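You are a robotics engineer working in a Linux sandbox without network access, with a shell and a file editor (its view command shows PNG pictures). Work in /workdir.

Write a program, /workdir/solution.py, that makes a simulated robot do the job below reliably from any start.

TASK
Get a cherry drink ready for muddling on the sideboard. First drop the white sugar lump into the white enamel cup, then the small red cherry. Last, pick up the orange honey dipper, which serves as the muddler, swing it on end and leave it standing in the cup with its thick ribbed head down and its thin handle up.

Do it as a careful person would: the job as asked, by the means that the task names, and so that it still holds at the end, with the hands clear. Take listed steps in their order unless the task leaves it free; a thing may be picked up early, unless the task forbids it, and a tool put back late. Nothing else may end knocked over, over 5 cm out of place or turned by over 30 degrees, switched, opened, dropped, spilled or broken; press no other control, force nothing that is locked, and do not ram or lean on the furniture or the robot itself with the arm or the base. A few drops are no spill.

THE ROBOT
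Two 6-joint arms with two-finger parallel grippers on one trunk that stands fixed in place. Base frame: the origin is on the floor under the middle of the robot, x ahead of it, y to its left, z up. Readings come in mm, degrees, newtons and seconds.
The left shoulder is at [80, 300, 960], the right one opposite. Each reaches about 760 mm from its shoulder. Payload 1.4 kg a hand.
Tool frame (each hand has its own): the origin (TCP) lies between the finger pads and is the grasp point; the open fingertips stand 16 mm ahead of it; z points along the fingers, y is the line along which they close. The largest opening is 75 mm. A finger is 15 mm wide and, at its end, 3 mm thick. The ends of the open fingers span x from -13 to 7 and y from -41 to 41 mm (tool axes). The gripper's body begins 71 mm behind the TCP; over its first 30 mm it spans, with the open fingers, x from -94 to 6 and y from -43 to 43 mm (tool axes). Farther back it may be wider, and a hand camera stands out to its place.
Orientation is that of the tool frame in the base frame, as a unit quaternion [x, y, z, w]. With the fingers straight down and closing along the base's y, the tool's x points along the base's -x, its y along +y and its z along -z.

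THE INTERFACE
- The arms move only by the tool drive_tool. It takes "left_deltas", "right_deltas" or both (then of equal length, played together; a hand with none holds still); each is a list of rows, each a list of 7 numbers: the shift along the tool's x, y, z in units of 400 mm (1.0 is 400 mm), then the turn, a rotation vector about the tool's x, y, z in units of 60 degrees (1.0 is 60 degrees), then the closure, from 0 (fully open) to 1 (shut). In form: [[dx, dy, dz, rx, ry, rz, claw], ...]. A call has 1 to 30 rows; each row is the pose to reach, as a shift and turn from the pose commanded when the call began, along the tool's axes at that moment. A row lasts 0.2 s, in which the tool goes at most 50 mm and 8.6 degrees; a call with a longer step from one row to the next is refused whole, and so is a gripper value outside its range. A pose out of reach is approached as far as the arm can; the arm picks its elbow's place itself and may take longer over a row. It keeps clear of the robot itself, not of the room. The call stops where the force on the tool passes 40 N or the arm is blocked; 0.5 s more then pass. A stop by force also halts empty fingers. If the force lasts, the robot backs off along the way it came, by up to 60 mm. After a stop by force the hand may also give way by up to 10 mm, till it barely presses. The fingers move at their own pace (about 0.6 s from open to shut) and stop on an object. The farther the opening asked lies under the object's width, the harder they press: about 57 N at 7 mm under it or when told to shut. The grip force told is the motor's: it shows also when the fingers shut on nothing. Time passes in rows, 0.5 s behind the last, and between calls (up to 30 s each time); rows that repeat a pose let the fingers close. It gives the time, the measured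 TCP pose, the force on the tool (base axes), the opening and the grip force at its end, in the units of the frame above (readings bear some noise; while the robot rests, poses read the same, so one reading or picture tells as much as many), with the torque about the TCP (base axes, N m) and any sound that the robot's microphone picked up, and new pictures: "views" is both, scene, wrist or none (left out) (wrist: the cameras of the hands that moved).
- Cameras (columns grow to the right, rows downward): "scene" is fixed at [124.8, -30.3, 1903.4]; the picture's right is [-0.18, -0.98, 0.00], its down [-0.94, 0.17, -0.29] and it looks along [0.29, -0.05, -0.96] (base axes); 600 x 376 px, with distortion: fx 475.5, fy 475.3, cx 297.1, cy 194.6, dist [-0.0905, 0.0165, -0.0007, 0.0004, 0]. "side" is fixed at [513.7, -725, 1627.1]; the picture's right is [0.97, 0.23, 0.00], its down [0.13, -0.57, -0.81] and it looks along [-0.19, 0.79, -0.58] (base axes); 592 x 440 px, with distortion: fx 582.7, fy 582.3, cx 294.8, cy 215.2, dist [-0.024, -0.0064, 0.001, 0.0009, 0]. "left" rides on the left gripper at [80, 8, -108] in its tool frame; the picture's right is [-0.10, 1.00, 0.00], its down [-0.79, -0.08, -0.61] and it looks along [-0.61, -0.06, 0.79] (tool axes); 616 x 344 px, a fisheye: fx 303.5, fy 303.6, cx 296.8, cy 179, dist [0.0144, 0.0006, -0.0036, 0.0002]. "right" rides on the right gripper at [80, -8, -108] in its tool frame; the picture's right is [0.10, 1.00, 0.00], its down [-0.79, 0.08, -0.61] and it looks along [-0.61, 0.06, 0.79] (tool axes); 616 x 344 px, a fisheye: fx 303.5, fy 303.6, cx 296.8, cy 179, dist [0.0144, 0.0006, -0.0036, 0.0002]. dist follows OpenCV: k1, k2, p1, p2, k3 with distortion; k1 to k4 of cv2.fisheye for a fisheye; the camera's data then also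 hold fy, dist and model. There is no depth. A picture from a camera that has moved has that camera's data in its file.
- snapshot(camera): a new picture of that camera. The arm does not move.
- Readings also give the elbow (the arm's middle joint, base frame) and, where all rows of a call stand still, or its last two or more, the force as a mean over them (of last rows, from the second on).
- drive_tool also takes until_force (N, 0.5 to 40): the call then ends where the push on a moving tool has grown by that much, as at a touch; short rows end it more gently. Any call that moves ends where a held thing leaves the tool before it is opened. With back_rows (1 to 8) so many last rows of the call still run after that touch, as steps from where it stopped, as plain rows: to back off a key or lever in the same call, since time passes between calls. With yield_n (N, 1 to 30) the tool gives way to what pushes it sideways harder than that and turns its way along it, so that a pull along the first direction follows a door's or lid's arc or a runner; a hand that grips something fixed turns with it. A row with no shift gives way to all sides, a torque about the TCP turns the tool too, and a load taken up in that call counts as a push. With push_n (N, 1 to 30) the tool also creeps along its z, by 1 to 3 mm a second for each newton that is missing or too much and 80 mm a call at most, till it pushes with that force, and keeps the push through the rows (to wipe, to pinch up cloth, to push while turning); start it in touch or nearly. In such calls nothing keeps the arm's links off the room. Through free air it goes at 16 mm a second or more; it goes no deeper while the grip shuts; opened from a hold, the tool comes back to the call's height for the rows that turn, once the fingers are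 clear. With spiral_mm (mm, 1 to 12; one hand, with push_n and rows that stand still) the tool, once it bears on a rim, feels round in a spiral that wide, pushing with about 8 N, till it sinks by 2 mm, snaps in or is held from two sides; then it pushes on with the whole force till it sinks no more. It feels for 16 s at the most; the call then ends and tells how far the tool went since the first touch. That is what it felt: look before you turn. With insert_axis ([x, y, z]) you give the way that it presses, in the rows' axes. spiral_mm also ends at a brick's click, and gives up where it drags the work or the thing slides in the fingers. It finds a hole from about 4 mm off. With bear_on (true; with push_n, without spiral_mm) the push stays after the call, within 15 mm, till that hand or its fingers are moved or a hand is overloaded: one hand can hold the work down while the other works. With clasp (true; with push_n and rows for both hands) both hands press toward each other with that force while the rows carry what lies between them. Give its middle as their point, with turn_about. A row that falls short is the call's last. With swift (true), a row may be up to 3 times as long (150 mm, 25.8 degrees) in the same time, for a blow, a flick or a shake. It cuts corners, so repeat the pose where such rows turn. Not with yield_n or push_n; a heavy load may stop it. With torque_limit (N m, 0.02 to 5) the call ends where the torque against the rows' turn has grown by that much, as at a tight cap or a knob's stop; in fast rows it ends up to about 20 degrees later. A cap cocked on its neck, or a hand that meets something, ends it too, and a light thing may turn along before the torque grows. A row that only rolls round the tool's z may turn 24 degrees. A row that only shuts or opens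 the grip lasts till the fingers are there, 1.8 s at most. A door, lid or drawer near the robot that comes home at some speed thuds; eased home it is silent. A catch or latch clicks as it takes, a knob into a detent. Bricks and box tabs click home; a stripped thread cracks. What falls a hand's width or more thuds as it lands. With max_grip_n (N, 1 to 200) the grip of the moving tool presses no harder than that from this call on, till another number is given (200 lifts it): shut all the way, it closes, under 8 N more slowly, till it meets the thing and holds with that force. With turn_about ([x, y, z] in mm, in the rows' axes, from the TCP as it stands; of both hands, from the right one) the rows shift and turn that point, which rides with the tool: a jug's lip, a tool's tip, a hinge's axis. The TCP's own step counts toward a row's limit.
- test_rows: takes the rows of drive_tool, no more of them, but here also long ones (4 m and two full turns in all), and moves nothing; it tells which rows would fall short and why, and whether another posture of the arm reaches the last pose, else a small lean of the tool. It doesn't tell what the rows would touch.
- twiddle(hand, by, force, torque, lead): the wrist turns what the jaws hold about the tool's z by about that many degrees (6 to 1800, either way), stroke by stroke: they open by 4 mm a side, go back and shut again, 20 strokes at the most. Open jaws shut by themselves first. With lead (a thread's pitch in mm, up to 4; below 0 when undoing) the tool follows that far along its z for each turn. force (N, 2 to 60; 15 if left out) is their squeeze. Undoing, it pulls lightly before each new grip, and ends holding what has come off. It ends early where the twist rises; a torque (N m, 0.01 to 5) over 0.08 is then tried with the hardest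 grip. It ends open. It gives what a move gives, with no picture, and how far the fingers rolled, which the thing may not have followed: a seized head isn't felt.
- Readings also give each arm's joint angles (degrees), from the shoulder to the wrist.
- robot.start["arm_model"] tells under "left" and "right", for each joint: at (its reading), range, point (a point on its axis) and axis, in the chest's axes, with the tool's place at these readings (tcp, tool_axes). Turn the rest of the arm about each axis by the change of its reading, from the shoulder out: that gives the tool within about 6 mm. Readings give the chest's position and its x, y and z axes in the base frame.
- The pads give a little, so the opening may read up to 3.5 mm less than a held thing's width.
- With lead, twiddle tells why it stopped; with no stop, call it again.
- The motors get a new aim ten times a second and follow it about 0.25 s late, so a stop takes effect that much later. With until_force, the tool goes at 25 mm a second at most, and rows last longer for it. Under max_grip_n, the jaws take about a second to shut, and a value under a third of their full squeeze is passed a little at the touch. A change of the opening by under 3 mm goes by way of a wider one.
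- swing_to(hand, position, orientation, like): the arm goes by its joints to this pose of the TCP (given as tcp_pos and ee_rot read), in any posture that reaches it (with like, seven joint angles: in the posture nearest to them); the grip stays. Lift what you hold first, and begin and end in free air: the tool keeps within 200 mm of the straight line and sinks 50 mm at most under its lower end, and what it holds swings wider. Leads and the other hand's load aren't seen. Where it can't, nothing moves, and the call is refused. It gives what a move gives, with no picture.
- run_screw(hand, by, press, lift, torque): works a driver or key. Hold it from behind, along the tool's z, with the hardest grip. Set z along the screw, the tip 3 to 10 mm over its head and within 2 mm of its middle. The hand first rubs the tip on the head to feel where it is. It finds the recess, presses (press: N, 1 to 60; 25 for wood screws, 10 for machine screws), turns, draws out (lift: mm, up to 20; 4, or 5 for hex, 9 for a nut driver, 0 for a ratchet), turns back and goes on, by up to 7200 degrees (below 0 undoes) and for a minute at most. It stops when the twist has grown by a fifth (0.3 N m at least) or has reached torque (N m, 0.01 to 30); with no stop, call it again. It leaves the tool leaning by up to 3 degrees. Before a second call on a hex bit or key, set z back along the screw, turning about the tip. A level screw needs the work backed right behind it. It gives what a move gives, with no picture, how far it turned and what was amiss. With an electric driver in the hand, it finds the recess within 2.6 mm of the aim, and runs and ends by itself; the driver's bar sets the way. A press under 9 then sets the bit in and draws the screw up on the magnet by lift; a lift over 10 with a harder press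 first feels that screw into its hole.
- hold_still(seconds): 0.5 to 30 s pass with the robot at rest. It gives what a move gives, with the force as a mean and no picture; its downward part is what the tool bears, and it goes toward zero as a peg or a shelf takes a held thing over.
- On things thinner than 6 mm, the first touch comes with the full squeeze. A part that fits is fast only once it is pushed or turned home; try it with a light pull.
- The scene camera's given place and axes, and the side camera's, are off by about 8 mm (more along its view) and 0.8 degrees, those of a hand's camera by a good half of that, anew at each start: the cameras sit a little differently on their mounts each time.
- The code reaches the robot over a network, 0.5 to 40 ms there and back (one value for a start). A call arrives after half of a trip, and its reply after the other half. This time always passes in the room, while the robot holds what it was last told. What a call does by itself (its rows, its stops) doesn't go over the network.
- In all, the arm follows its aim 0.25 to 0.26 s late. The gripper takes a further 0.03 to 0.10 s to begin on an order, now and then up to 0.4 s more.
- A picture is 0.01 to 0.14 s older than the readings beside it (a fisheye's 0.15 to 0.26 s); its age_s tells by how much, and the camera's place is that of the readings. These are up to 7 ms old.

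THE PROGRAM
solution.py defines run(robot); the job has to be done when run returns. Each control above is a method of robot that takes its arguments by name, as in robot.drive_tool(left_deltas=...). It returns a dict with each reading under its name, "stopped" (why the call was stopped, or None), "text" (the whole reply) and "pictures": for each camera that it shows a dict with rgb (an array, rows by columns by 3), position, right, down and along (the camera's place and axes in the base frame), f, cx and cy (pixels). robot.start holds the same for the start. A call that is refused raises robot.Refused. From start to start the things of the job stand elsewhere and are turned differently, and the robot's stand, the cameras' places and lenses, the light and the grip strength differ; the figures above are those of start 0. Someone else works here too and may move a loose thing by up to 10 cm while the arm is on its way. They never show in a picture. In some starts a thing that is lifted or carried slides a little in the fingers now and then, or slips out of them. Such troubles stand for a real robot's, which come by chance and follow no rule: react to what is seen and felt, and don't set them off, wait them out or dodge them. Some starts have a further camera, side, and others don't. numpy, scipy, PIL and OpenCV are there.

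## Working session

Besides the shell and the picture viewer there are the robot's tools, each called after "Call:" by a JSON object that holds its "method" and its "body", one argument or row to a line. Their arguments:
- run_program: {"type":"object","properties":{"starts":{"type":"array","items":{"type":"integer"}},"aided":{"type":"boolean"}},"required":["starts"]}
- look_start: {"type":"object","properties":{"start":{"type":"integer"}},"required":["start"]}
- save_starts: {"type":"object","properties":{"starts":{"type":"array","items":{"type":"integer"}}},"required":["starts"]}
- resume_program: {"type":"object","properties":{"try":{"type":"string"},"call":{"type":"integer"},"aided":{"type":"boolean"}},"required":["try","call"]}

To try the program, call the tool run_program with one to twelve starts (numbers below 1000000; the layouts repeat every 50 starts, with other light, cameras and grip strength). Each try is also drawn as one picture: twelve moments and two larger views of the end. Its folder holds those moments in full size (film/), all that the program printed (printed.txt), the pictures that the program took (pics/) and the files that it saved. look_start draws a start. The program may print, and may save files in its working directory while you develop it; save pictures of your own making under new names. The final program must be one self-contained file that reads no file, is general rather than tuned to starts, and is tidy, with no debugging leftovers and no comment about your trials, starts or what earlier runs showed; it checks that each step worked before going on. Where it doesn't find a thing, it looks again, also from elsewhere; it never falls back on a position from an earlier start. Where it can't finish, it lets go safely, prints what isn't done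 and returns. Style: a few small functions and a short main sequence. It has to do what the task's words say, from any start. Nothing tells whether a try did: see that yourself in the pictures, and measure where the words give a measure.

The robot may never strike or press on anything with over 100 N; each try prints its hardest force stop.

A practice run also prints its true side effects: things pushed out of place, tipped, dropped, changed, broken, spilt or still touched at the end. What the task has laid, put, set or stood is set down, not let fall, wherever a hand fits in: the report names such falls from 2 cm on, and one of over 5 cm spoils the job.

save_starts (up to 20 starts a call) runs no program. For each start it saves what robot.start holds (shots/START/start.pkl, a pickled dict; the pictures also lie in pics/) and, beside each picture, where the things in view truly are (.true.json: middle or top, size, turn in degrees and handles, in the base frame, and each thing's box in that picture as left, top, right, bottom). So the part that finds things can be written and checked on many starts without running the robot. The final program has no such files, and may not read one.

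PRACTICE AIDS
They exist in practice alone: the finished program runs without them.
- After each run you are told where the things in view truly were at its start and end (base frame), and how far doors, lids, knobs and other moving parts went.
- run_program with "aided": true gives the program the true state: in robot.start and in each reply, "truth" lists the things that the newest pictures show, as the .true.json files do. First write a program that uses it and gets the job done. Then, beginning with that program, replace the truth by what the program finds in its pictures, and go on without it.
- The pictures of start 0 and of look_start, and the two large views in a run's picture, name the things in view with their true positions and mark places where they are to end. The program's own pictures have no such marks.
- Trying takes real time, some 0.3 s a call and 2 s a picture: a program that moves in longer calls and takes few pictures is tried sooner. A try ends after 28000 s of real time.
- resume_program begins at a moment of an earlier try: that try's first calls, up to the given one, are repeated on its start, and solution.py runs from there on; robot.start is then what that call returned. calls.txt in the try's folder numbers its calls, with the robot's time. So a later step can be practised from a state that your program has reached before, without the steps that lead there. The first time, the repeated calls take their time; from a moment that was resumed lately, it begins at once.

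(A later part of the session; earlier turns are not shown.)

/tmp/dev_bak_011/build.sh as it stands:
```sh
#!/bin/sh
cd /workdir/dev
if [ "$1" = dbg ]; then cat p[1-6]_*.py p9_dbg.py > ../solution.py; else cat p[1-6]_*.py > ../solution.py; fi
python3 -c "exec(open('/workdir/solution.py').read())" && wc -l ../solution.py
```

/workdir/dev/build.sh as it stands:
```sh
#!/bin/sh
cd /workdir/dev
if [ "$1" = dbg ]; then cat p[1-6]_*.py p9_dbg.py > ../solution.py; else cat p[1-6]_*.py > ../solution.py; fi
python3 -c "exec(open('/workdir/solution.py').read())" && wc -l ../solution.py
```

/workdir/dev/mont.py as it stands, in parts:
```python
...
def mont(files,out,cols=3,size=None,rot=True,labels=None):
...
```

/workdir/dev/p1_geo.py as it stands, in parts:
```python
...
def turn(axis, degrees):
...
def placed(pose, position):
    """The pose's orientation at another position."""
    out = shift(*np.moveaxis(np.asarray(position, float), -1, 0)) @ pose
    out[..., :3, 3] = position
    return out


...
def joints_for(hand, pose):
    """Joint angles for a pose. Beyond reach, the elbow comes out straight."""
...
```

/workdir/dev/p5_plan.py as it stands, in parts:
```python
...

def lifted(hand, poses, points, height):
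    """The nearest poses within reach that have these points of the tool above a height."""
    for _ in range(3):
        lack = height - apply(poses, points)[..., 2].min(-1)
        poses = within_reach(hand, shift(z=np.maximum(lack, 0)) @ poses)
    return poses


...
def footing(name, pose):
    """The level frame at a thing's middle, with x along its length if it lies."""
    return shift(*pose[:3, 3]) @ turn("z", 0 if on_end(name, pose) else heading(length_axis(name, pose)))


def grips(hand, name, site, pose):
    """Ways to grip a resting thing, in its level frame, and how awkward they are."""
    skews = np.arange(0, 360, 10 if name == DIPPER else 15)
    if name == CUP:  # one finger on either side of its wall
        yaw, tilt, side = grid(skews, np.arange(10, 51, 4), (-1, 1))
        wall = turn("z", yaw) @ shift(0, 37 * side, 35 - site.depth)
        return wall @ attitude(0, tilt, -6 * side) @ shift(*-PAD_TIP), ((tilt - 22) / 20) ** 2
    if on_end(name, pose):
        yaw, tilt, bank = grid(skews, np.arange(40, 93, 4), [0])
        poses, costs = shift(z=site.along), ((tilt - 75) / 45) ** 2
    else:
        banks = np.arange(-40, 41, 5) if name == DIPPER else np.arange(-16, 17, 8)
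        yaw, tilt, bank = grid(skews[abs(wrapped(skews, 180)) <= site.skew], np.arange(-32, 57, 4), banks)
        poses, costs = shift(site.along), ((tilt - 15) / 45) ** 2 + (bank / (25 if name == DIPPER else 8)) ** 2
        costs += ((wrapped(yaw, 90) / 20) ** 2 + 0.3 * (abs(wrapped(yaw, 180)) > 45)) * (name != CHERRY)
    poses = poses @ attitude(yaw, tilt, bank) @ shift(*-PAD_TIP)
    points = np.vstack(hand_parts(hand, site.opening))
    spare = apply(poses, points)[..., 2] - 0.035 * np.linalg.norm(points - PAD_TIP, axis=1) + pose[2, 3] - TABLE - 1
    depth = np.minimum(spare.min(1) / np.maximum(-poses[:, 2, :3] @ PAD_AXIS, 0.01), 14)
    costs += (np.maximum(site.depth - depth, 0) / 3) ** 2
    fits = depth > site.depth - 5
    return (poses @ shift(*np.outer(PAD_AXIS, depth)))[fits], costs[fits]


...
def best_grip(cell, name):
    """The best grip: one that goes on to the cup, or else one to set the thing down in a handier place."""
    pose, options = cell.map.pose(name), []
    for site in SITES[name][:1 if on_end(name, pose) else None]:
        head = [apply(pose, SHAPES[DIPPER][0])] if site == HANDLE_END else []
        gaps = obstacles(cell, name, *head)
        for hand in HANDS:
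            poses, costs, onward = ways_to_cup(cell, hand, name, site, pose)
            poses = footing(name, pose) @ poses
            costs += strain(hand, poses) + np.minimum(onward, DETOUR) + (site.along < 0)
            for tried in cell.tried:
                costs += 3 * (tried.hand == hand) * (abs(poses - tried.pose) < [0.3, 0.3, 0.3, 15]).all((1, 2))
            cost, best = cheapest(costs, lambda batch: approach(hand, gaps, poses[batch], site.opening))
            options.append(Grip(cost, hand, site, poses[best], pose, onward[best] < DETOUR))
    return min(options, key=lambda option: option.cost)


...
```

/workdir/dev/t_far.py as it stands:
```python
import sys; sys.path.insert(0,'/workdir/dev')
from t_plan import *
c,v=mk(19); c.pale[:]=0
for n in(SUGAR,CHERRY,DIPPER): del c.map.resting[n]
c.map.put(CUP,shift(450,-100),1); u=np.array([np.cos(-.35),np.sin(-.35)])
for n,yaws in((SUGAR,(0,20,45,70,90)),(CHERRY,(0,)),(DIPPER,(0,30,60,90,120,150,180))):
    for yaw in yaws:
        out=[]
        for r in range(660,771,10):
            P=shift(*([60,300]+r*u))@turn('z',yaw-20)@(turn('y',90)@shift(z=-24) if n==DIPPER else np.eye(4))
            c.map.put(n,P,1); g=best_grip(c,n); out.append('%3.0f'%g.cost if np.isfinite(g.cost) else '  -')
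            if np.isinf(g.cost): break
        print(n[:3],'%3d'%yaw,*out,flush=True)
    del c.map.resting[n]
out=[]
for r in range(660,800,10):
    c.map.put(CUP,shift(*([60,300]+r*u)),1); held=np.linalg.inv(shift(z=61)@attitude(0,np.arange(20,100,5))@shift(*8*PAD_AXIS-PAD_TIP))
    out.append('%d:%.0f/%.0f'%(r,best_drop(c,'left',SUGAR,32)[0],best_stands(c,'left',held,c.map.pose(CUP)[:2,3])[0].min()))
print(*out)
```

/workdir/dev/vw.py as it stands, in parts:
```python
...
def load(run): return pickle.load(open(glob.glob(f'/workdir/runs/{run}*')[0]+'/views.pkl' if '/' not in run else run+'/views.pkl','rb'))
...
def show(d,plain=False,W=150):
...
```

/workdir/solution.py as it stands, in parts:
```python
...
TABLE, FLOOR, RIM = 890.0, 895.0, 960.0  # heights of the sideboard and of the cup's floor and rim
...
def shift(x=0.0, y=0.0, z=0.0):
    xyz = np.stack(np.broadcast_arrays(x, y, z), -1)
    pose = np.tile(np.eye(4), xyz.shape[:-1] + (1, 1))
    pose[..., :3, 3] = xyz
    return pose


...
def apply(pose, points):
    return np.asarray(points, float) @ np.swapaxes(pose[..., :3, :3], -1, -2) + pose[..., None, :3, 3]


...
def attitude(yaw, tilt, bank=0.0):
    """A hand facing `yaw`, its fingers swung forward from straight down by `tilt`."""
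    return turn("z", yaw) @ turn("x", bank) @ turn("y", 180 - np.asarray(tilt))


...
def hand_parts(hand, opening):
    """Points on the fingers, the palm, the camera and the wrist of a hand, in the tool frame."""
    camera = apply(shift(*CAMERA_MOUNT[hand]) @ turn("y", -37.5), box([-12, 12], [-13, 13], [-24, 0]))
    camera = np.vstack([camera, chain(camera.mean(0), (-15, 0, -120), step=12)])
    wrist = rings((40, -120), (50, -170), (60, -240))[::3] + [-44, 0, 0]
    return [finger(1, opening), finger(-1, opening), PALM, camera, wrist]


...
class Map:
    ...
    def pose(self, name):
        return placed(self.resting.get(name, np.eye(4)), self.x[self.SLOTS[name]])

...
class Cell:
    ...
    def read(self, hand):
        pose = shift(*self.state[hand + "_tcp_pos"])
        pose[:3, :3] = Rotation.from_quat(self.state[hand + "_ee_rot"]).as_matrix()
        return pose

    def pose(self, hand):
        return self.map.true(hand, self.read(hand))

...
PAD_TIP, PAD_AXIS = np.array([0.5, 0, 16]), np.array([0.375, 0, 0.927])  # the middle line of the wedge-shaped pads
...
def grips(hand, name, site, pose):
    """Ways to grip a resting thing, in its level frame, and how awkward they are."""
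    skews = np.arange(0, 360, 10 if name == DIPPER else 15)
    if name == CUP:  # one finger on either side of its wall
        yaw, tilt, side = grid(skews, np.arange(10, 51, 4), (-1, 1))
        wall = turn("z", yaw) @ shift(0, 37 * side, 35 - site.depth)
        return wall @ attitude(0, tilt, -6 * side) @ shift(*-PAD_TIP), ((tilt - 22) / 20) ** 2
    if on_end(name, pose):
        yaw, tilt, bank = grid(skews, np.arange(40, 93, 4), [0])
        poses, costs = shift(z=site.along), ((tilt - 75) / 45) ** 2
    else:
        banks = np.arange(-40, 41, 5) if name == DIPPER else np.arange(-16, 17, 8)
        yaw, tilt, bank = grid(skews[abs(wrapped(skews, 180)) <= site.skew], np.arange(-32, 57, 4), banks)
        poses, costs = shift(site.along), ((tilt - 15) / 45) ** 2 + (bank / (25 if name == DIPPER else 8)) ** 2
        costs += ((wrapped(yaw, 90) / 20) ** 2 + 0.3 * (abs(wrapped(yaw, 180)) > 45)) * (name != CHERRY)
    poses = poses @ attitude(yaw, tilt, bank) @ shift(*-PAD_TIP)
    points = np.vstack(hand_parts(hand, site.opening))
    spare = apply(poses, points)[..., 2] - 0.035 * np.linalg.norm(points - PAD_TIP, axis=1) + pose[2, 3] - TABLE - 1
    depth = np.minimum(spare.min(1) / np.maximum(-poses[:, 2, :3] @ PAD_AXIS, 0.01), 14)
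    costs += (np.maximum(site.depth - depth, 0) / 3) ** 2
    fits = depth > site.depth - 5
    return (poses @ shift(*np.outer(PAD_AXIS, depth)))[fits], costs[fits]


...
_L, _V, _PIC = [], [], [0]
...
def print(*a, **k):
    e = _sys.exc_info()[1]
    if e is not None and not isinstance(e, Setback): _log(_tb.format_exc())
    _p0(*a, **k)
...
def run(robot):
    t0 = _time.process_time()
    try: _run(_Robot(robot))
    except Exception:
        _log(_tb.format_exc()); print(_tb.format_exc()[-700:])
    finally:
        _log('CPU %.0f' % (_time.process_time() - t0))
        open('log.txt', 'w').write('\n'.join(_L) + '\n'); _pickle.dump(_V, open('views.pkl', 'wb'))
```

```bash
cd /workdir; ls -la runs/01[346]*/views.pkl | awk '{print $5,$9}'; cat dev/vw.py; sed -n '/#142 view39/,/#175/p' runs/016_start22/log.txt | cut -c1-200 | head -30; grep PLAN runs/016_start2[23]/log.txt runs/016_start15/log.txt | cut -c1-150
```

```text
12860335 runs/016_start19/views.pkl
import sys,glob; sys.path.insert(0,'/workdir/dev')
from t_wr import *
def load(run): return pickle.load(open(glob.glob(f'/workdir/runs/{run}*')[0]+'/views.pkl' if '/' not in run else run+'/views.pkl','rb'))
def mkview(d):
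    v=View(d['picture'],d['pose']); v.hidden=d['hidden'].copy(); return v
def show(d,plain=False,W=150):
    v=mkview(d); items=[(n,P,(0,0,255)) for n,P in d['map'].items()]+[(n,v.pose@P,(0,255,0)) for n,P,s in d['seen']]
    if d['load']: items.append((d['load'][1],d['tool'][d['load'][0]]@d['load'][2],(255,255,0)))
    if plain: items=[]; v.hidden[:]=0
    k=1 if v.fisheye else 3
    im=draw(v,items,2 if v.fisheye else 3)
    if not v.fisheye and CUP in d['map']:
        c=v.pixels([d['map'][CUP][:3,3]+[0,0,25]])[0]; im=cv2.getRectSubPix(im,(int(W*1.79)*3,W*3),tuple(c*3))
    return im
if __name__=='__main__':
    V=load(sys.argv[1]); plain='p' in sys.argv[2:]; ks=[int(a) for a in sys.argv[2:] if a!='p']
    mont([show(V[k],plain) for k in ks],'/workdir/dev/a.jpg',cols=3 if len(ks)>4 else 2,size=(500,280) if len(ks)>4 else (700,391),labels=['%d %s %s'%(k,V[k]['cam'],V[k]['where']) for k in ks])
#142 view39 scene look<take_hold<pick_up T:
#144 view40 right look<take_hold<pick_up T: | Rhon e17.4 s0.61 NEW(617 -189) | Rcup e0.8 s0.82
SETBACK the honey dipper is not where it was
PLAN honey dipper right direct 61 cost 2.1 tilt -8 bank -30 (27 56 32 67 19 -69)
PLAN honey dipper right direct 61 cost 2.1 tilt -8 bank -30 (27 56 32 67 19 -69)
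#146 t157 travel<take_hold<pick_up r n1 at (556 -125 1004) err (-0.1 -0.7 -3.0 -0.4 0.3 0.4) lead (2 2 -1) el33 low 91.0 F (7 3 3) w 27.9 0.1  
#147 view41 scene look<take_hold<pick_up T:
#149 view42 right look<take_hold<pick_up T: | Rhon e19.6 s0.64 NEW(621 -208) | Rcup e1.0 s0.63
SETBACK the honey dipper is not where it was
PLAN honey dipper right direct 61 cost 4.9 tilt -8 bank -30 (24 49 44 60 16 -75)
PLAN honey dipper right direct 61 cost 4.9 tilt -8 bank -30 (24 49 44 60 16 -75)
#151 t161 travel<take_hold<pick_up r n1 at (557 -146 1000) err (1.5 1.6 -6.9 -0.6 0.5 -0.2) lead (-0 -1 5) el44 low 87.1 F (8 5 4) w 27.9 0.1  
#152 view43 scene look<take_hold<pick_up T:
#154 view44 right look<take_hold<pick_up T: | Rhon e17.1 s0.51 NEW(618 -191) | Rcup e1.4 s0.79
SETBACK the honey dipper is not where it was
PLAN honey dipper right direct 61 cost 5.1 tilt -8 bank -30 (26 55 33 67 19 -69)
PLAN honey dipper right direct 61 cost 5.1 tilt -8 bank -30 (26 55 33 67 19 -69)
#156 t166 travel<take_hold<pick_up r n1 at (556 -128 1019) err (-0.6 -1.9 12.4 0.9 -1.2 0.4) lead (-0 1 -6) el34 low 106.3 F (-8 -5 -3) w 27.9 0.0  
#157 t167 reach<travel<take_hold r n1 at (556 -127 1004) err (-0.5 -0.4 -2.9 -0.1 0.6 -0.0) lead (0 1 -3) el33 low 91.2 F (-10 -6 -5) w 27.9 0.0  
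#158 view45 scene look<take_hold<pick_up T:
#160 view46 right look<take_hold<pick_up T: | Rhon e16.6 s0.62 NEW(621 -208) | Rcup e0.8 s0.68
SETBACK the honey dipper is not where it was
PLAN honey dipper right direct 61 cost 7.9 tilt -8 bank -30 (24 50 42 61 17 -74)
PLAN honey dipper right direct 61 cost 7.9 tilt -8 bank -30 (24 50 42 61 17 -74)
#162 t171 travel<take_hold<pick_up r n1 at (555 -143 995) err (-0.4 3.3 -11.5 -0.8 0.9 -0.4) lead (1 -2 8) el43 low 82.6 F (10 6 4) w 27.9 0.1  
#163 view47 scene look<take_hold<pick_up T:
#165 view48 right look<take_hold<pick_up T: | Rcup e1.1 s0.68
#166 t173 reach<take_hold<pick_up r n3 at (581 -148 977) err (-0.6 -0.1 14.5 0.3 -1.2 -0.2) lead (2 -2 -6) el44 low 64.0 F (4 3 3) w 27.9 0.0  
#167 t174 reach<take_hold<pick_up r n1 at (582 -147 965) err (0.6 0.2 -0.3 0.2 -0.0 0.2) lead (1 -2 -6) el45 low 52.2 F (2 1 1) w 27.9 0.1  
#169 view49 right look<take_hold<pick_up T: | Rhon e16.8 s0.55 NEW(619 -191)
runs/016_start22/log.txt:PLAN sugar lump left direct 0 cost 1.6 tilt 20 bank 0 (-15 36 58 75 17 57)
runs/016_start22/log.txt:PLAN sugar lump left direct 0 cost 1.6 tilt 20 bank 0 (-16 36 59 74 17 57)
runs/016_start22/log.txt:PLAN cherry left direct 0 cost 2.3 tilt 44 bank 0 (-12 50 43 43 -8 -9)
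runs/016_start22/log.txt:PLAN cherry left direct 0 cost 2.3 tilt 44 bank 0 (-12 50 43 43 -8 -9)
runs/016_start22/log.txt:PLAN honey dipper right direct 61 cost 1.9 tilt -8 bank -30 (25 51 40 63 18 -70)
runs/016_start22/log.txt:PLAN honey dipper right direct 61 cost 1.9 tilt -8 bank -30 (25 53 38 64 18 -70)
runs/016_start22/log.txt:PLAN honey dipper right direct 61 cost 2.1 tilt -8 bank -30 (27 56 32 67 19 -69)
runs/016_start22/log.txt:PLAN honey dipper right direct 61 cost 2.1 tilt -8 bank -30 (27 56 32 67 19 -69)
runs/016_start22/log.txt:PLAN honey dipper right direct 61 cost 4.9 tilt -8 bank -30 (24 49 44 60 16 -75)
runs/016_start22/log.txt:PLAN honey dipper right direct 61 cost 4.9 tilt -8 bank -30 (24 49 44 60 16 -75)
runs/016_start22/log.txt:PLAN honey dipper right direct 61 cost 5.1 tilt -8 bank -30 (26 55 33 67 19 -69)
runs/016_start22/log.txt:PLAN honey dipper right direct 61 cost 5.1 tilt -8 bank -30 (26 55 33 67 19 -69)
runs/016_start22/log.txt:PLAN honey dipper right direct 61 cost 7.9 tilt -8 bank -30 (24 50 42 61 17 -74)
runs/016_start22/log.txt:PLAN honey dipper right direct 61 cost 7.9 tilt -8 bank -30 (24 50 42 61 17 -74)
runs/016_start22/log.txt:PLAN honey dipper right direct 61 cost 6.6 tilt -28 bank -40 (31 63 28 67 43 -61)
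runs/016_start22/log.txt:PLAN honey dipper right direct 61 cost 6.6 tilt -28 bank -40 (31 63 28 67 43 -61)
runs/016_start23/log.txt:PLAN sugar lump left direct 0 cost 1.5 tilt 24 bank 0 (-24 36 61 61 9 20)
runs/016_start23/log.txt:PLAN sugar lump left direct 0 cost 1.5 tilt 24 bank 0 (-24 34 63 60 8 18)
runs/016_start23/log.txt:PLAN cherry left direct 0 cost 2.1 tilt 32 bank 0 (-9 42 53 54 3 5)
runs/016_start23/log.txt:PLAN cherry left direct 0 cost 2.1 tilt 32 bank 0 (-9 42 53 54 3 5)
runs/016_start23/log.txt:PLAN honey dipper right direct 61 cost 0.7 tilt -12 bank -5 (43 22 83 79 12 -49)
runs/016_start23/log.txt:PLAN honey dipper right direct 61 cost 0.7 tilt -12 bank -5 (43 21 85 77 13 -51)
runs/016_start23/log.txt:PLAN honey dipper right direct 61 cost 0.8 tilt -12 bank -10 (46 22 83 75 16 -45)
runs/016_start23/log.txt:PLAN honey dipper right direct 61 cost 0.8 tilt -12 bank -10 (46 22 83 75 16 -45)
runs/016_start23/log.txt:PLAN honey dipper right direct 61 cost 1.4 tilt -12 bank -25 (49 12 100 60 26 -44)
runs/016_start23/log.txt:PLAN honey dipper right direct 61 cost 1.4 tilt -12 bank -25 (49 12 100 60 26 -44)
runs/016_start15/log.txt:PLAN sugar lump left direct 0 cost 1.9 tilt 32 bank 0 (-27 21 85 46 16 27)
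runs/016_start15/log.txt:PLAN sugar lump left direct 0 cost 1.9 tilt 32 bank 0 (-27 21 84 46 15 26)
runs/016_start15/log.txt:PLAN cherry left direct 0 cost 2.0 tilt 28 bank 0 (-40 32 67 59 -18 -36)
runs/016_start15/log.txt:PLAN cherry left direct 0 cost 2.0 tilt 28 bank 0 (-40 32 67 59 -18 -36)
runs/016_start15/log.txt:PLAN honey dipper right relay 61 cost 8.9 tilt 24 bank -20 (21 50 37 68 -19 -78)
runs/016_start15/log.txt:PLAN honey dipper right relay 61 cost 8.8 tilt 20 bank -20 (22 51 35 69 -14 -75)
runs/016_start15/log.txt:PLAN honey dipper right relay 0 cost 9.6 tilt -4 bank 15 (12 52 33 80 -0 104)
runs/016_start15/log.txt:PLAN honey dipper right relay 0 cost 9.6 tilt -4 bank 15 (12 52 33 80 -0 104)
runs/016_start15/log.txt:PLAN honey dipper right direct 61 cost 0.6 tilt -16 bank -5 (57 11 100 66 16 -84)
runs/016_start15/log.txt:PLAN honey dipper right direct 61 cost 0.6 tilt -16 bank -5 (57 11 100 66 16 -84)
```

```bash
cd /workdir; python3 - <<'E'
import sys; sys.path.insert(0,'/workdir/dev'); from ed import *
cut(P,"    spare = apply(poses, points)","    return (poses @ shift(*np.outer",'''    heights, sink = apply(poses, points)[..., 2] + pose[2, 3] - TABLE - 1, np.maximum(-poses[:, 2, :3] @ PAD_AXIS, 0.01)
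    deepest, safe = [(heights - doubt * np.linalg.norm(points - PAD_TIP, axis=1)).min(1) / sink for doubt in (0, 0.035)]
    depth = np.minimum(np.maximum(safe, np.minimum(deepest, site.depth - 1)), 14)
    costs += (np.maximum(site.depth - safe, 0) / 3) ** 2
    fits = depth > site.depth - 5
''')
sub(D,"_pickle.dump(_V, open('views.pkl', 'wb'))","[_pickle.dump(_V[i:i + 30], open('views%02d.pkl' % (i // 30), 'wb')) for i in range(0, len(_V), 30)]")
s=open('dev/vw.py').read()
s=s.replace("def load(run): return pickle.load(open(glob.glob(f'/workdir/runs/{run}*')[0]+'/views.pkl' if '/' not in run else run+'/views.pkl','rb'))","def load(run): return [d for f in sorted(glob.glob((f'/workdir/runs/{run}' if '/' not in run else run)+'/views*.pkl')) for d in pickle.load(open(f,'rb'))]")
open('dev/vw.py','w').write(s)
E
rm -f runs/m*/views.pkl; sh dev/build.sh dbg; python3 dev/t_far.py; python3 - <<'E'
exec(open('/workdir/solution.py').read().split('# ======== dev')[0])
for t in (48,52,54,56,58):
    P=attitude(0,t)@shift(*-PAD_TIP); print(t,[apply(P,p)[:,2].min().round(1) for p in hand_parts('left',50)])
E
cat dev/t_fp.py dev/t_cup.py | head -60
```

```text
1415 ../solution.py
sug   0   3   3   3  11   -
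sug  20   3   3   4  10   -
sug  45   4   5   7  12   -
sug  70   2   3   4  10   -
sug  90   2   2   3  11   -
che   0   3   3   4  14  20   -
hon   0   9   9   9   9  10  10  12  18  21   -
hon  30   9   9   9  10  11  11  15  21  30   -
hon  60  11  12  12  14  17  22  40   -
hon  90  12  14  28   -
hon 120   3   3   4   4   5   6  10   -
hon 150   9   9   9   9   9  10  11  12  14  24   -
hon 180   8   9   9   9   9   9  13  19  29   -
660:6/0 670:6/0 680:6/0 690:7/0 700:7/0 710:8/0 720:9/0 730:10/1 740:13/inf 750:inf/inf 760:inf/inf 770:inf/inf 780:inf/inf 790:inf/inf
48 [np.float64(-4.1), np.float64(-4.1), np.float64(52.8), np.float64(11.9), np.float64(94.3)]
52 [np.float64(-4.3), np.float64(-4.3), np.float64(48.0), np.float64(1.7), np.float64(87.3)]
54 [np.float64(-4.4), np.float64(-4.4), np.float64(45.5), np.float64(-4.1), np.float64(83.6)]
56 [np.float64(-4.6), np.float64(-4.6), np.float64(43.0), np.float64(-10.0), np.float64(79.8)]
58 [np.float64(-4.7), np.float64(-4.7), np.float64(40.4), np.float64(-16.0), np.float64(75.9)]
import sys; sys.path.insert(0,'/workdir/dev')
from vw import *
from collections import Counter
from multiprocessing import Pool
def job(run):
    C=Counter(); rng=np.random.default_rng(0); out=[]
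    for k,d in enumerate(load(run)):
        if CUP not in d['map'] or d['cam']=='side': continue
        v=mkview(d); known=dict(d['map']); known.update({a:v.pose@P for a,P,s in d['seen']})
        if d['load']: v.hide_thing(d['load'][1],d['tool'][d['load'][0]]@d['load'][2])
        for a,P,s in d['seen']:
            C[a[:3]+' true']+=1; C[a[:3]+' true badcol']+=not has_colour(v,a,v.pose@P)
        for nm,P in known.items(): v.hide_thing(nm,P)
        for nm in SHAPES:
            s=detect(v,nm,290)
            if s: out.append((run,k,d['cam'],nm,s.pose[:3,3].round(),round(s.support,2),d['truth'].get(nm,{}).get('centre')))
            for _ in range(3):
                P=placed(POSTURES[nm][0],[rng.uniform(400,720),rng.uniform(-250,320),resting_height(nm,POSTURES[nm][0])])
                if visible(v,nm,P)<.55: continue
                s=match(v,nm,P,36 if v.fisheye else 12); C[nm[:3]+' n']+=1
                if s.support>.4 and visible(v,nm,s.pose)>.5: C[nm[:3]+' false']+=1; C[nm[:3]+' false col']+=has_colour(v,nm,s.pose)
    return C,out
if __name__=='__main__':
    R=Pool(2).map(job,sys.argv[1:]); print(sorted(sum([r[0] for r in R],Counter()).items()))
    for o in sum([r[1] for r in R],[])[:12]: print(*o)
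import sys,glob; sys.path.insert(0,'/workdir/dev')
from vw import *
R=[];Y=[]
for r in sorted(glob.glob('/workdir/runs/01[34]_start*')):
    V=load(r)
    for k,d in enumerate(V):
        if d['cam']=='scene' or CUP not in d['map']: continue
        if 'is_in_cup' in d['where'] and 'y' in sys.argv:
            v=mkview(d); y=np.sort(yellow_within(v,[apply(d['map'][CUP],ABOVE_CUP)]))[::-1]
            if len(y)>30: Y.append((np.linalg.norm(np.array(d['truth'][DIPPER]['centre'])-d['truth'][CUP]['centre'])<60,y[6],y[12],y[25]))
        if 'check_cup<drop_in' not in d['where'] and 'check_cup<stand_in' not in d['where'] or 'y' in sys.argv: continue
        v=mkview(d); P=d['map'][CUP]
        v.hide_thing(d['load'][1],d['tool'][d['load'][0]]@d['load'][2])
        if visible(v,CUP,P)<.55: continue
        s=match(v,CUP,P,36); ray=unit(s.pose[:3,3]-v.pose[:3,3]); dd=s.pose[:3,3]-P[:3,3]
        R.append((d['cam']==d['load'][0],s.support,np.linalg.norm(np.cross(ray,dd)),dd@ray,dd[2]))
np.set_printoptions(precision=2,suppress=True)
if R:
    R=np.array(R,float)
    for own in (1,0): print('own' if own else 'watcher',(R[:,0]==own).sum(),'\n',np.percentile(R[R[:,0]==own,1:],[0,10,50,90,100],0).T)
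if Y:
    Y=np.array(Y,float)
    for i in (1,0): print('dipper in' if i else 'no dipper',(Y[:,0]==i).sum(),'\n',np.percentile(Y[Y[:,0]==i,1:],[0,10,50,90,100],0).T)
```

```bash
cd /workdir; python3 - <<'E'
import sys; sys.path.insert(0,'/workdir/dev'); from ed import *
sub(P,"np.arange(-32, 57, 4), banks)","np.r_[-32:52:4, 52:59:2], banks)")
sub(P,"""            poses = footing(name, pose) @ poses
            costs += strain""","""            poses = drawn_in(hand, footing(name, pose) @ poses)
            costs += strain""")
sub(P,'''def lifted(hand''','''def drawn_in(hand, poses):
    """The poses, those at full stretch a few millimetres nearer to the arm's base."""
    base, _, elbow = joints_for(hand, poses)[:, :3].T
    return placed(poses, poses[:, :3, 3] - np.clip(10 - elbow / 2, 0, 6)[:, None] * turn("z", base)[:, :3, 0])


def lifted(hand''')
E
sh dev/build.sh dbg; python3 dev/t_far.py
```

```text
1421 ../solution.py
sug   0   3   3   3   7  11   -
sug  20   3   3   4   7  11   -
sug  45   4   5   7  11  15   -
sug  70   2   3   4   7  11   -
sug  90   2   2   3   6  11   -
che   0   3   3   4   7  10  25   -
hon   0   9   9   9   9   9  10  10  12  17  24   -
hon  30   9   9   9  10  10  11  13  17  24   -
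hon  60  11  12  12  14  17  21  24   -
hon  90   8  14  17  29   -
hon 120   3   3   4   4   5   6   9   -
hon 150   9   9   9   9   9  10  11  12  13  15  21   -
hon 180   8   9   9   9   9   9  10  13  22   -
660:6/0 670:6/0 680:6/0 690:7/0 700:7/0 710:8/0 720:9/0 730:10/1 740:13/inf 750:inf/inf 760:inf/inf 770:inf/inf 780:inf/inf 790:inf/inf
```

Call:
{"method": "run_program", "body": {
  "starts": [15,20,22,23],
  "aided": true
}}

```text
start 15: the program ran to its end; ended at 243 s after 245 calls; force stops 0; side effects: none; picture: runs/017_start15/film.png
truly, at the start (base frame, mm): sugar lump middle [440.0, 78.0, 896.0], turned -55.0 degrees; enamel cup middle [527.0, 46.0, 925.0], turned -16.0 degrees; cherry middle [438.0, 23.0, 900.0], turned 46.0 degrees; honey dipper middle [589.0, -110.0, 906.0], turned 98.0 degrees; boiled potato middle [386.0, -390.0, 913.0], turned 72.0 degrees; boiled potato middle [446.0, -390.0, 913.0], turned 99.0 degrees; boiled potato dish middle [446.0, -390.0, 902.0], turned -90.0 degrees; ricer saucer middle [463.0, -540.0, 910.0], turned -90.0 degrees; potato ricer middle [479.0, -540.0, 983.0], turned -90.0 degrees; boiled potato middle [506.0, -390.0, 913.0], turned 81.0 degrees; left sideboard drawer middle [438.0, 170.0, 774.0], slid to 0.0 (shut 0.0, open 256.0); right sideboard drawer middle [438.0, -370.0, 774.0], slid to 0.0 (shut 0.0, open 256.0); potato ricer lever middle [571.0, -540.0, 1211.0], turned to 98.0 degrees (shut 0.0, open 98.0)
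truly, at the end (base frame, mm): sugar lump middle [607.0, 97.0, 900.0], turned -20.0 degrees; enamel cup middle [593.0, 103.0, 925.0], turned -19.0 degrees; cherry middle [576.0, 104.0, 904.0], turned -56.0 degrees; honey dipper middle [584.0, 113.0, 952.0], turned 160.0 degrees; boiled potato middle [386.0, -390.0, 913.0], turned 72.0 degrees; boiled potato middle [446.0, -390.0, 913.0], turned 99.0 degrees; boiled potato dish middle [446.0, -390.0, 902.0], turned -90.0 degrees; boiled potato middle [506.0, -390.0, 913.0], turned 81.0 degrees; left sideboard drawer middle [438.0, 170.0, 774.0], slid to 0.0 (shut 0.0, open 256.0); right sideboard drawer middle [438.0, -370.0, 774.0], slid to 0.0 (shut 0.0, open 256.0); ricer saucer middle [463.0, -540.0, 910.0], turned -90.0 degrees; potato ricer middle [479.0, -540.0, 983.0], turned -90.0 degrees
truly, parts that move: left sideboard drawer slides from 0 (shut) to 256 (open) mm: 0 at the start, 0 to 0 on the way, 0 at the end; right sideboard drawer slides from 0 (shut) to 256 (open) mm: 0 at the start, 0 to 0 on the way, 0 at the end; potato ricer lever turns from 0 (shut) to 98 (open) degrees: 98 at the start, 98 to 98 on the way, 98 at the end; bay leaf drawer slides from 0 (shut) to 98 (open) mm: 0 at the start, 0 to 0 on the way, 0 at the end; nutmeg drawer slides from 0 (shut) to 98 (open) mm: 0 at the start, 0 to 0 on the way, 0 at the end; star anise drawer slides from 0 (shut) to 98 (open) mm: 0 at the start, 0 to 0 on the way, 0 at the end; vanilla drawer slides from 0 (shut) to 98 (open) mm: 0 at the start, 0 to 0 on the way, 0 at the end; cinnamon drawer slides from 0 (shut) to 98 (open) mm: 0 at the start, 0 to 0 on the way, 0 at the end

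start 20: the program ran to its end; ended at 326 s after 323 calls; force stops 0; side effects: none; picture: runs/017_start20/film.png
truly, at the start (base frame, mm): sugar lump middle [586.0, 74.0, 896.0], turned -142.0 degrees; enamel cup middle [439.0, -33.0, 925.0], turned -138.0 degrees; cherry middle [526.0, 200.0, 900.0], turned -177.0 degrees; honey dipper middle [542.0, -195.0, 906.0], turned 42.0 degrees; boiled potato middle [486.0, -390.0, 913.0], turned 72.0 degrees; boiled potato dish middle [546.0, -390.0, 902.0], turned -90.0 degrees; boiled potato middle [546.0, -390.0, 913.0], turned 99.0 degrees; right sideboard drawer middle [538.0, -370.0, 774.0], slid to 0.0 (shut 0.0, open 256.0); left sideboard drawer middle [538.0, 170.0, 774.0], slid to 0.0 (shut 0.0, open 256.0); boiled potato middle [606.0, -390.0, 913.0], turned 81.0 degrees; ricer saucer middle [563.0, -540.0, 910.0], turned -90.0 degrees; potato ricer middle [579.0, -540.0, 983.0], turned -90.0 degrees
truly, at the end (base frame, mm): sugar lump middle [453.0, -35.0, 900.0], turned 180.0 degrees; enamel cup middle [444.0, -32.0, 925.0], turned -137.0 degrees; cherry middle [426.0, -31.0, 904.0], turned -177.0 degrees; honey dipper middle [454.0, -31.0, 956.0], turned 48.0 degrees; boiled potato middle [486.0, -390.0, 913.0], turned 72.0 degrees; boiled potato middle [546.0, -390.0, 913.0], turned 99.0 degrees; boiled potato dish middle [546.0, -390.0, 902.0], turned -90.0 degrees; left sideboard drawer middle [538.0, 170.0, 774.0], slid to 0.0 (shut 0.0, open 256.0); boiled potato middle [606.0, -390.0, 913.0], turned 81.0 degrees; right sideboard drawer middle [538.0, -370.0, 774.0], slid to 0.0 (shut 0.0, open 256.0)
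truly, parts that move: right sideboard drawer slides from 0 (shut) to 256 (open) mm: 0 at the start, 0 to 0 on the way, 0 at the end; left sideboard drawer slides from 0 (shut) to 256 (open) mm: 0 at the start, 0 to 0 on the way, 0 at the end; bay leaf drawer slides from 0 (shut) to 98 (open) mm: 0 at the start, 0 to 0 on the way, 0 at the end; potato ricer lever turns from 0 (shut) to 98 (open) degrees: 98 at the start, 98 to 98 on the way, 98 at the end; star anise drawer slides from 0 (shut) to 98 (open) mm: 0 at the start, 0 to 0 on the way, 0 at the end; vanilla drawer slides from 0 (shut) to 98 (open) mm: 0 at the start, 0 to 0 on the way, 0 at the end; nutmeg drawer slides from 0 (shut) to 98 (open) mm: 0 at the start, 0 to 0 on the way, 0 at the end; cinnamon drawer slides from 0 (shut) to 98 (open) mm: 0 at the start, 0 to 0 on the way, 0 at the end
Trying again: the sugar lump is not where it was.
Trying again: the sugar lump is not where it was.

start 22: the program ran to its end; ended at 240 s after 232 calls; force stops 0; side effects: none; picture: runs/017_start22/film.png
truly, at the start (base frame, mm): sugar lump middle [481.0, 165.0, 896.0], turned -155.0 degrees; enamel cup middle [408.0, -72.0, 925.0], turned -132.0 degrees; cherry middle [660.0, 193.0, 900.0], turned 9.0 degrees; honey dipper middle [606.0, -180.0, 906.0], turned 93.0 degrees; boiled potato middle [436.0, -340.0, 913.0], turned 72.0 degrees; boiled potato dish middle [496.0, -340.0, 902.0], turned -90.0 degrees; boiled potato middle [496.0, -340.0, 913.0], turned 99.0 degrees; right sideboard drawer middle [488.0, -320.0, 774.0], slid to 0.0 (shut 0.0, open 256.0); left sideboard drawer middle [488.0, 220.0, 774.0], slid to 0.0 (shut 0.0, open 256.0); boiled potato middle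 [556.0, -340.0, 913.0], turned 81.0 degrees; ricer saucer middle [513.0, -490.0, 910.0], turned -90.0 degrees; potato ricer middle [529.0, -490.0, 983.0], turned -90.0 degrees
truly, at the end (base frame, mm): sugar lump middle [402.0, -83.0, 900.0], turned -142.0 degrees; enamel cup middle [404.0, -73.0, 925.0], turned -133.0 degrees; cherry middle [422.0, -71.0, 904.0], turned 42.0 degrees; honey dipper middle [395.0, -76.0, 956.0], turned 164.0 degrees; boiled potato middle [436.0, -340.0, 913.0], turned 72.0 degrees; boiled potato middle [496.0, -340.0, 913.0], turned 99.0 degrees; boiled potato dish middle [496.0, -340.0, 902.0], turned -90.0 degrees; boiled potato middle [556.0, -340.0, 913.0], turned 81.0 degrees; left sideboard drawer middle [488.0, 220.0, 774.0], slid to 0.0 (shut 0.0, open 256.0); right sideboard drawer middle [488.0, -320.0, 774.0], slid to 0.0 (shut 0.0, open 256.0); ricer saucer middle [513.0, -490.0, 910.0], turned -90.0 degrees; potato ricer middle [529.0, -490.0, 983.0], turned -90.0 degrees
truly, parts that move: right sideboard drawer slides from 0 (shut) to 256 (open) mm: 0 at the start, 0 to 0 on the way, 0 at the end; left sideboard drawer slides from 0 (shut) to 256 (open) mm: 0 at the start, 0 to 0 on the way, 0 at the end; potato ricer lever turns from 0 (shut) to 98 (open) degrees: 98 at the start, 98 to 98 on the way, 98 at the end; bay leaf drawer slides from 0 (shut) to 98 (open) mm: 0 at the start, 0 to 0 on the way, 0 at the end; nutmeg drawer slides from 0 (shut) to 98 (open) mm: 0 at the start, 0 to 0 on the way, 0 at the end; vanilla drawer slides from 0 (shut) to 98 (open) mm: 0 at the start, 0 to 0 on the way, 0 at the end; star anise drawer slides from 0 (shut) to 98 (open) mm: 0 at the start, 0 to 0 on the way, 0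 at the end; cinnamon drawer slides from 0 (shut) to 98 (open) mm: 0 at the start, 0 to 0 on the way, 0 at the end
Trying again: the honey dipper is not where it was.
Trying again: the honey dipper is not where it was.
Trying again: the honey dipper is not where it was.
Trying again: the honey dipper is not where it was.
Trying again: the honey dipper is not where it was.

start 23: the program ran to its end; ended at 199 s after 205 calls; force stops 0; side effects: none; picture: runs/017_start23/film.png
truly, at the start (base frame, mm): sugar lump middle [495.0, 92.0, 896.0], turned 46.0 degrees; enamel cup middle [444.0, -67.0, 925.0], turned 5.0 degrees; cherry middle [605.0, 204.0, 900.0], turned 42.0 degrees; honey dipper middle [348.0, -168.0, 906.0], turned 92.0 degrees; boiled potato middle [386.0, -340.0, 913.0], turned 72.0 degrees; ricer saucer middle [463.0, -490.0, 910.0], turned -90.0 degrees; boiled potato middle [446.0, -340.0, 913.0], turned 99.0 degrees; potato ricer middle [479.0, -490.0, 983.0], turned -90.0 degrees; boiled potato dish middle [446.0, -340.0, 902.0], turned -90.0 degrees; left sideboard drawer middle [438.0, 220.0, 774.0], slid to 0.0 (shut 0.0, open 256.0); boiled potato middle [506.0, -340.0, 913.0], turned 81.0 degrees; right sideboard drawer middle [438.0, -320.0, 774.0], slid to 0.0 (shut 0.0, open 256.0); potato ricer lever middle [571.0, -490.0, 1211.0], turned to 98.0 degrees (shut 0.0, open 98.0)
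truly, at the end (base frame, mm): sugar lump middle [451.0, -79.0, 900.0], turned 95.0 degrees; enamel cup middle [443.0, -68.0, 925.0], turned 5.0 degrees; cherry middle [442.0, -53.0, 902.0], turned -12.0 degrees; honey dipper middle [443.0, -78.0, 956.0], turned 160.0 degrees; boiled potato middle [386.0, -340.0, 913.0], turned 72.0 degrees; boiled potato middle [446.0, -340.0, 913.0], turned 99.0 degrees; boiled potato dish middle [446.0, -340.0, 902.0], turned -90.0 degrees; boiled potato middle [506.0, -340.0, 913.0], turned 81.0 degrees; left sideboard drawer middle [438.0, 220.0, 774.0], slid to 0.0 (shut 0.0, open 256.0); right sideboard drawer middle [438.0, -320.0, 774.0], slid to 0.0 (shut 0.0, open 256.0); ricer saucer middle [463.0, -490.0, 910.0], turned -90.0 degrees; potato ricer middle [479.0, -490.0, 983.0], turned -90.0 degrees; potato ricer lever middle [571.0, -490.0, 1211.0], turned to 98.0 degrees (shut 0.0, open 98.0)
truly, parts that move: left sideboard drawer slides from 0 (shut) to 256 (open) mm: 0 at the start, 0 to 0 on the way, 0 at the end; right sideboard drawer slides from 0 (shut) to 256 (open) mm: 0 at the start, 0 to 0 on the way, 0 at the end; potato ricer lever turns from 0 (shut) to 98 (open) degrees: 98 at the start, 98 to 98 on the way, 98 at the end; bay leaf drawer slides from 0 (shut) to 98 (open) mm: 0 at the start, 0 to 0 on the way, 0 at the end; nutmeg drawer slides from 0 (shut) to 98 (open) mm: 0 at the start, 0 to 0 on the way, 0 at the end; dried chilli drawer slides from 0 (shut) to 98 (open) mm: 0 at the start, 0 to 0 on the way, 0 at the end; vanilla drawer slides from 0 (shut) to 98 (open) mm: 0 at the start, 0 to 0 on the way, 0 at the end; star anise drawer slides from 0 (shut) to 98 (open) mm: 0 at the start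, 0 to 0 on the way, 0 at the end
Trying again: the honey dipper is not where it was.
Trying again: the honey dipper is not where it was.
```

```bash
cd /workdir; for s in 20 22 23; do echo == $s; grep -E 'view|SETBACK|PLAN' runs/017_start$s/log.txt | grep -B5 SETBACK | uniq | cut -c1-200 | head -24; done
```

```text
== 20
PLAN sugar lump left direct 0 cost 1.9 tilt 40 bank 0 (-17 51 39 59 27 36)
#44 view10 scene look<take_hold<pick_up T:
#46 view11 left look<take_hold<pick_up T: side(-0.9 0.5) | Scup e0.7 s1.00 | Shon e1.6 s0.98 | Lsug e1.2 s1.00 | Lcup e1.0 s0.77 | Lhon e2.8 s0.86
#49 view12 left look<take_hold<pick_up T: | Lsug e2.4 s0.82 | Lcup e1.4 s0.87 | Lhon e3.2 s0.84
#52 view13 left look<take_hold<pick_up T: | Lcup e1.2 s0.90 | Lhon e2.0 s0.80
SETBACK the sugar lump is not where it was
--
PLAN sugar lump left direct 0 cost 2.3 tilt 36 bank 0 (-21 49 42 54 9 13)
#64 view17 scene look<take_hold<pick_up T:
#66 view18 left look<take_hold<pick_up T: side(-0.9 0.5) | Scup e0.8 s1.00 | Shon e0.4 s0.98 | Lsug e2.0 s1.00 | Lcup e0.6 s0.77 | Lhon e2.3 s0.83
#69 view19 left look<take_hold<pick_up T: | Lsug e0.2 s1.00 | Lhon e2.0 s0.78
#72 view20 left look<take_hold<pick_up T: | Lhon e1.9 s0.61
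SETBACK the sugar lump is not where it was
== 22
#136 view37 right look<bring_in<take_hold T: | Rcup e1.2 s0.90 | Rhon e2.8 s0.86
#140 view38 right look<bring_in<take_hold T: | Rhon e2.4 s0.82
PLAN honey dipper right direct 61 cost 1.9 tilt -8 bank -30 (25 53 37 64 18 -70)
#143 view39 scene look<take_hold<pick_up T:
#145 view40 right look<take_hold<pick_up T: | Rhon e18.0 s0.70 NEW(618 -187) | Rcup e0.8 s0.76
SETBACK the honey dipper is not where it was
PLAN honey dipper right direct 61 cost 2.2 tilt -8 bank -30 (27 56 31 68 19 -69)
#148 view41 scene look<take_hold<pick_up T:
#150 view42 right look<take_hold<pick_up T: | Rhon e19.7 s0.63 NEW(621 -207) | Rcup e0.8 s0.67
SETBACK the honey dipper is not where it was
PLAN honey dipper right direct 61 cost 4.9 tilt -8 bank -30 (24 51 42 61 17 -74)
#154 view43 scene look<take_hold<pick_up T:
#156 view44 right look<take_hold<pick_up T: | Rhon e16.9 s0.61 NEW(618 -190) | Rcup e2.0 s0.76
SETBACK the honey dipper is not where it was
PLAN honey dipper right direct 61 cost 5.2 tilt -8 bank -30 (26 56 31 68 19 -69)
#159 view45 scene look<take_hold<pick_up T:
#161 view46 right look<take_hold<pick_up T: | Rhon e16.0 s0.62 NEW(622 -205) | Rcup e1.2 s0.79
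SETBACK the honey dipper is not where it was
PLAN honey dipper right direct 61 cost 7.6 tilt 32 bank 25 (23 59 22 84 37 108)
#164 view47 scene look<take_hold<pick_up T:
#166 view48 right look<take_hold<pick_up T: | Rhon e7.8 s0.84
#169 view49 right look<take_hold<pick_up T:
SETBACK the honey dipper is not where it was
== 23
#139 view37 right look<bring_in<take_hold T: | Rhon e1.3 s0.91 | Rcup e2.8 s0.97
#143 view38 right look<bring_in<take_hold T: | Rhon e0.9 s0.55 | Rcup e1.2 s1.00
PLAN honey dipper right direct 61 cost 0.7 tilt -12 bank -5 (44 21 85 77 13 -52)
#146 view39 scene look<take_hold<pick_up T:
#148 view40 right look<take_hold<pick_up T: side(0.3 1.0) | Scup e0.2 s1.00 | Rhon e16.6 s0.54 NEW(344 -172) | Rcup e1.5 s0.96
SETBACK the honey dipper is not where it was
PLAN honey dipper right direct 61 cost 0.8 tilt -12 bank -10 (46 22 83 75 16 -45)
#151 view41 scene look<take_hold<pick_up T:
#153 view42 right look<take_hold<pick_up T: side(0.3 1.0) | Scup e0.3 s1.00 | Shon e15.0 s0.94 | Rhon e17.2 s0.91 NEW(346 -194) | Rcup e2.2 s1.00
SETBACK the honey dipper is not where it was
```

```bash
cd /workdir; python3 - <<'E'
import sys; sys.path.insert(0,'/workdir/dev')
from vw import *
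ims=[];lab=[]
for r,ks in (('017_start20',(13,20)),('017_start22',(40,42,48,49)),('017_start23',(38,40,42))):
    V=load(r)
    for k in ks: ims.append(show(V[k])); lab.append(r[-2:]+' %d'%k)
mont(ims,'/workdir/dev/a.jpg',cols=3,size=(500,280),labels=lab)
E
```

```text
(no output)
```

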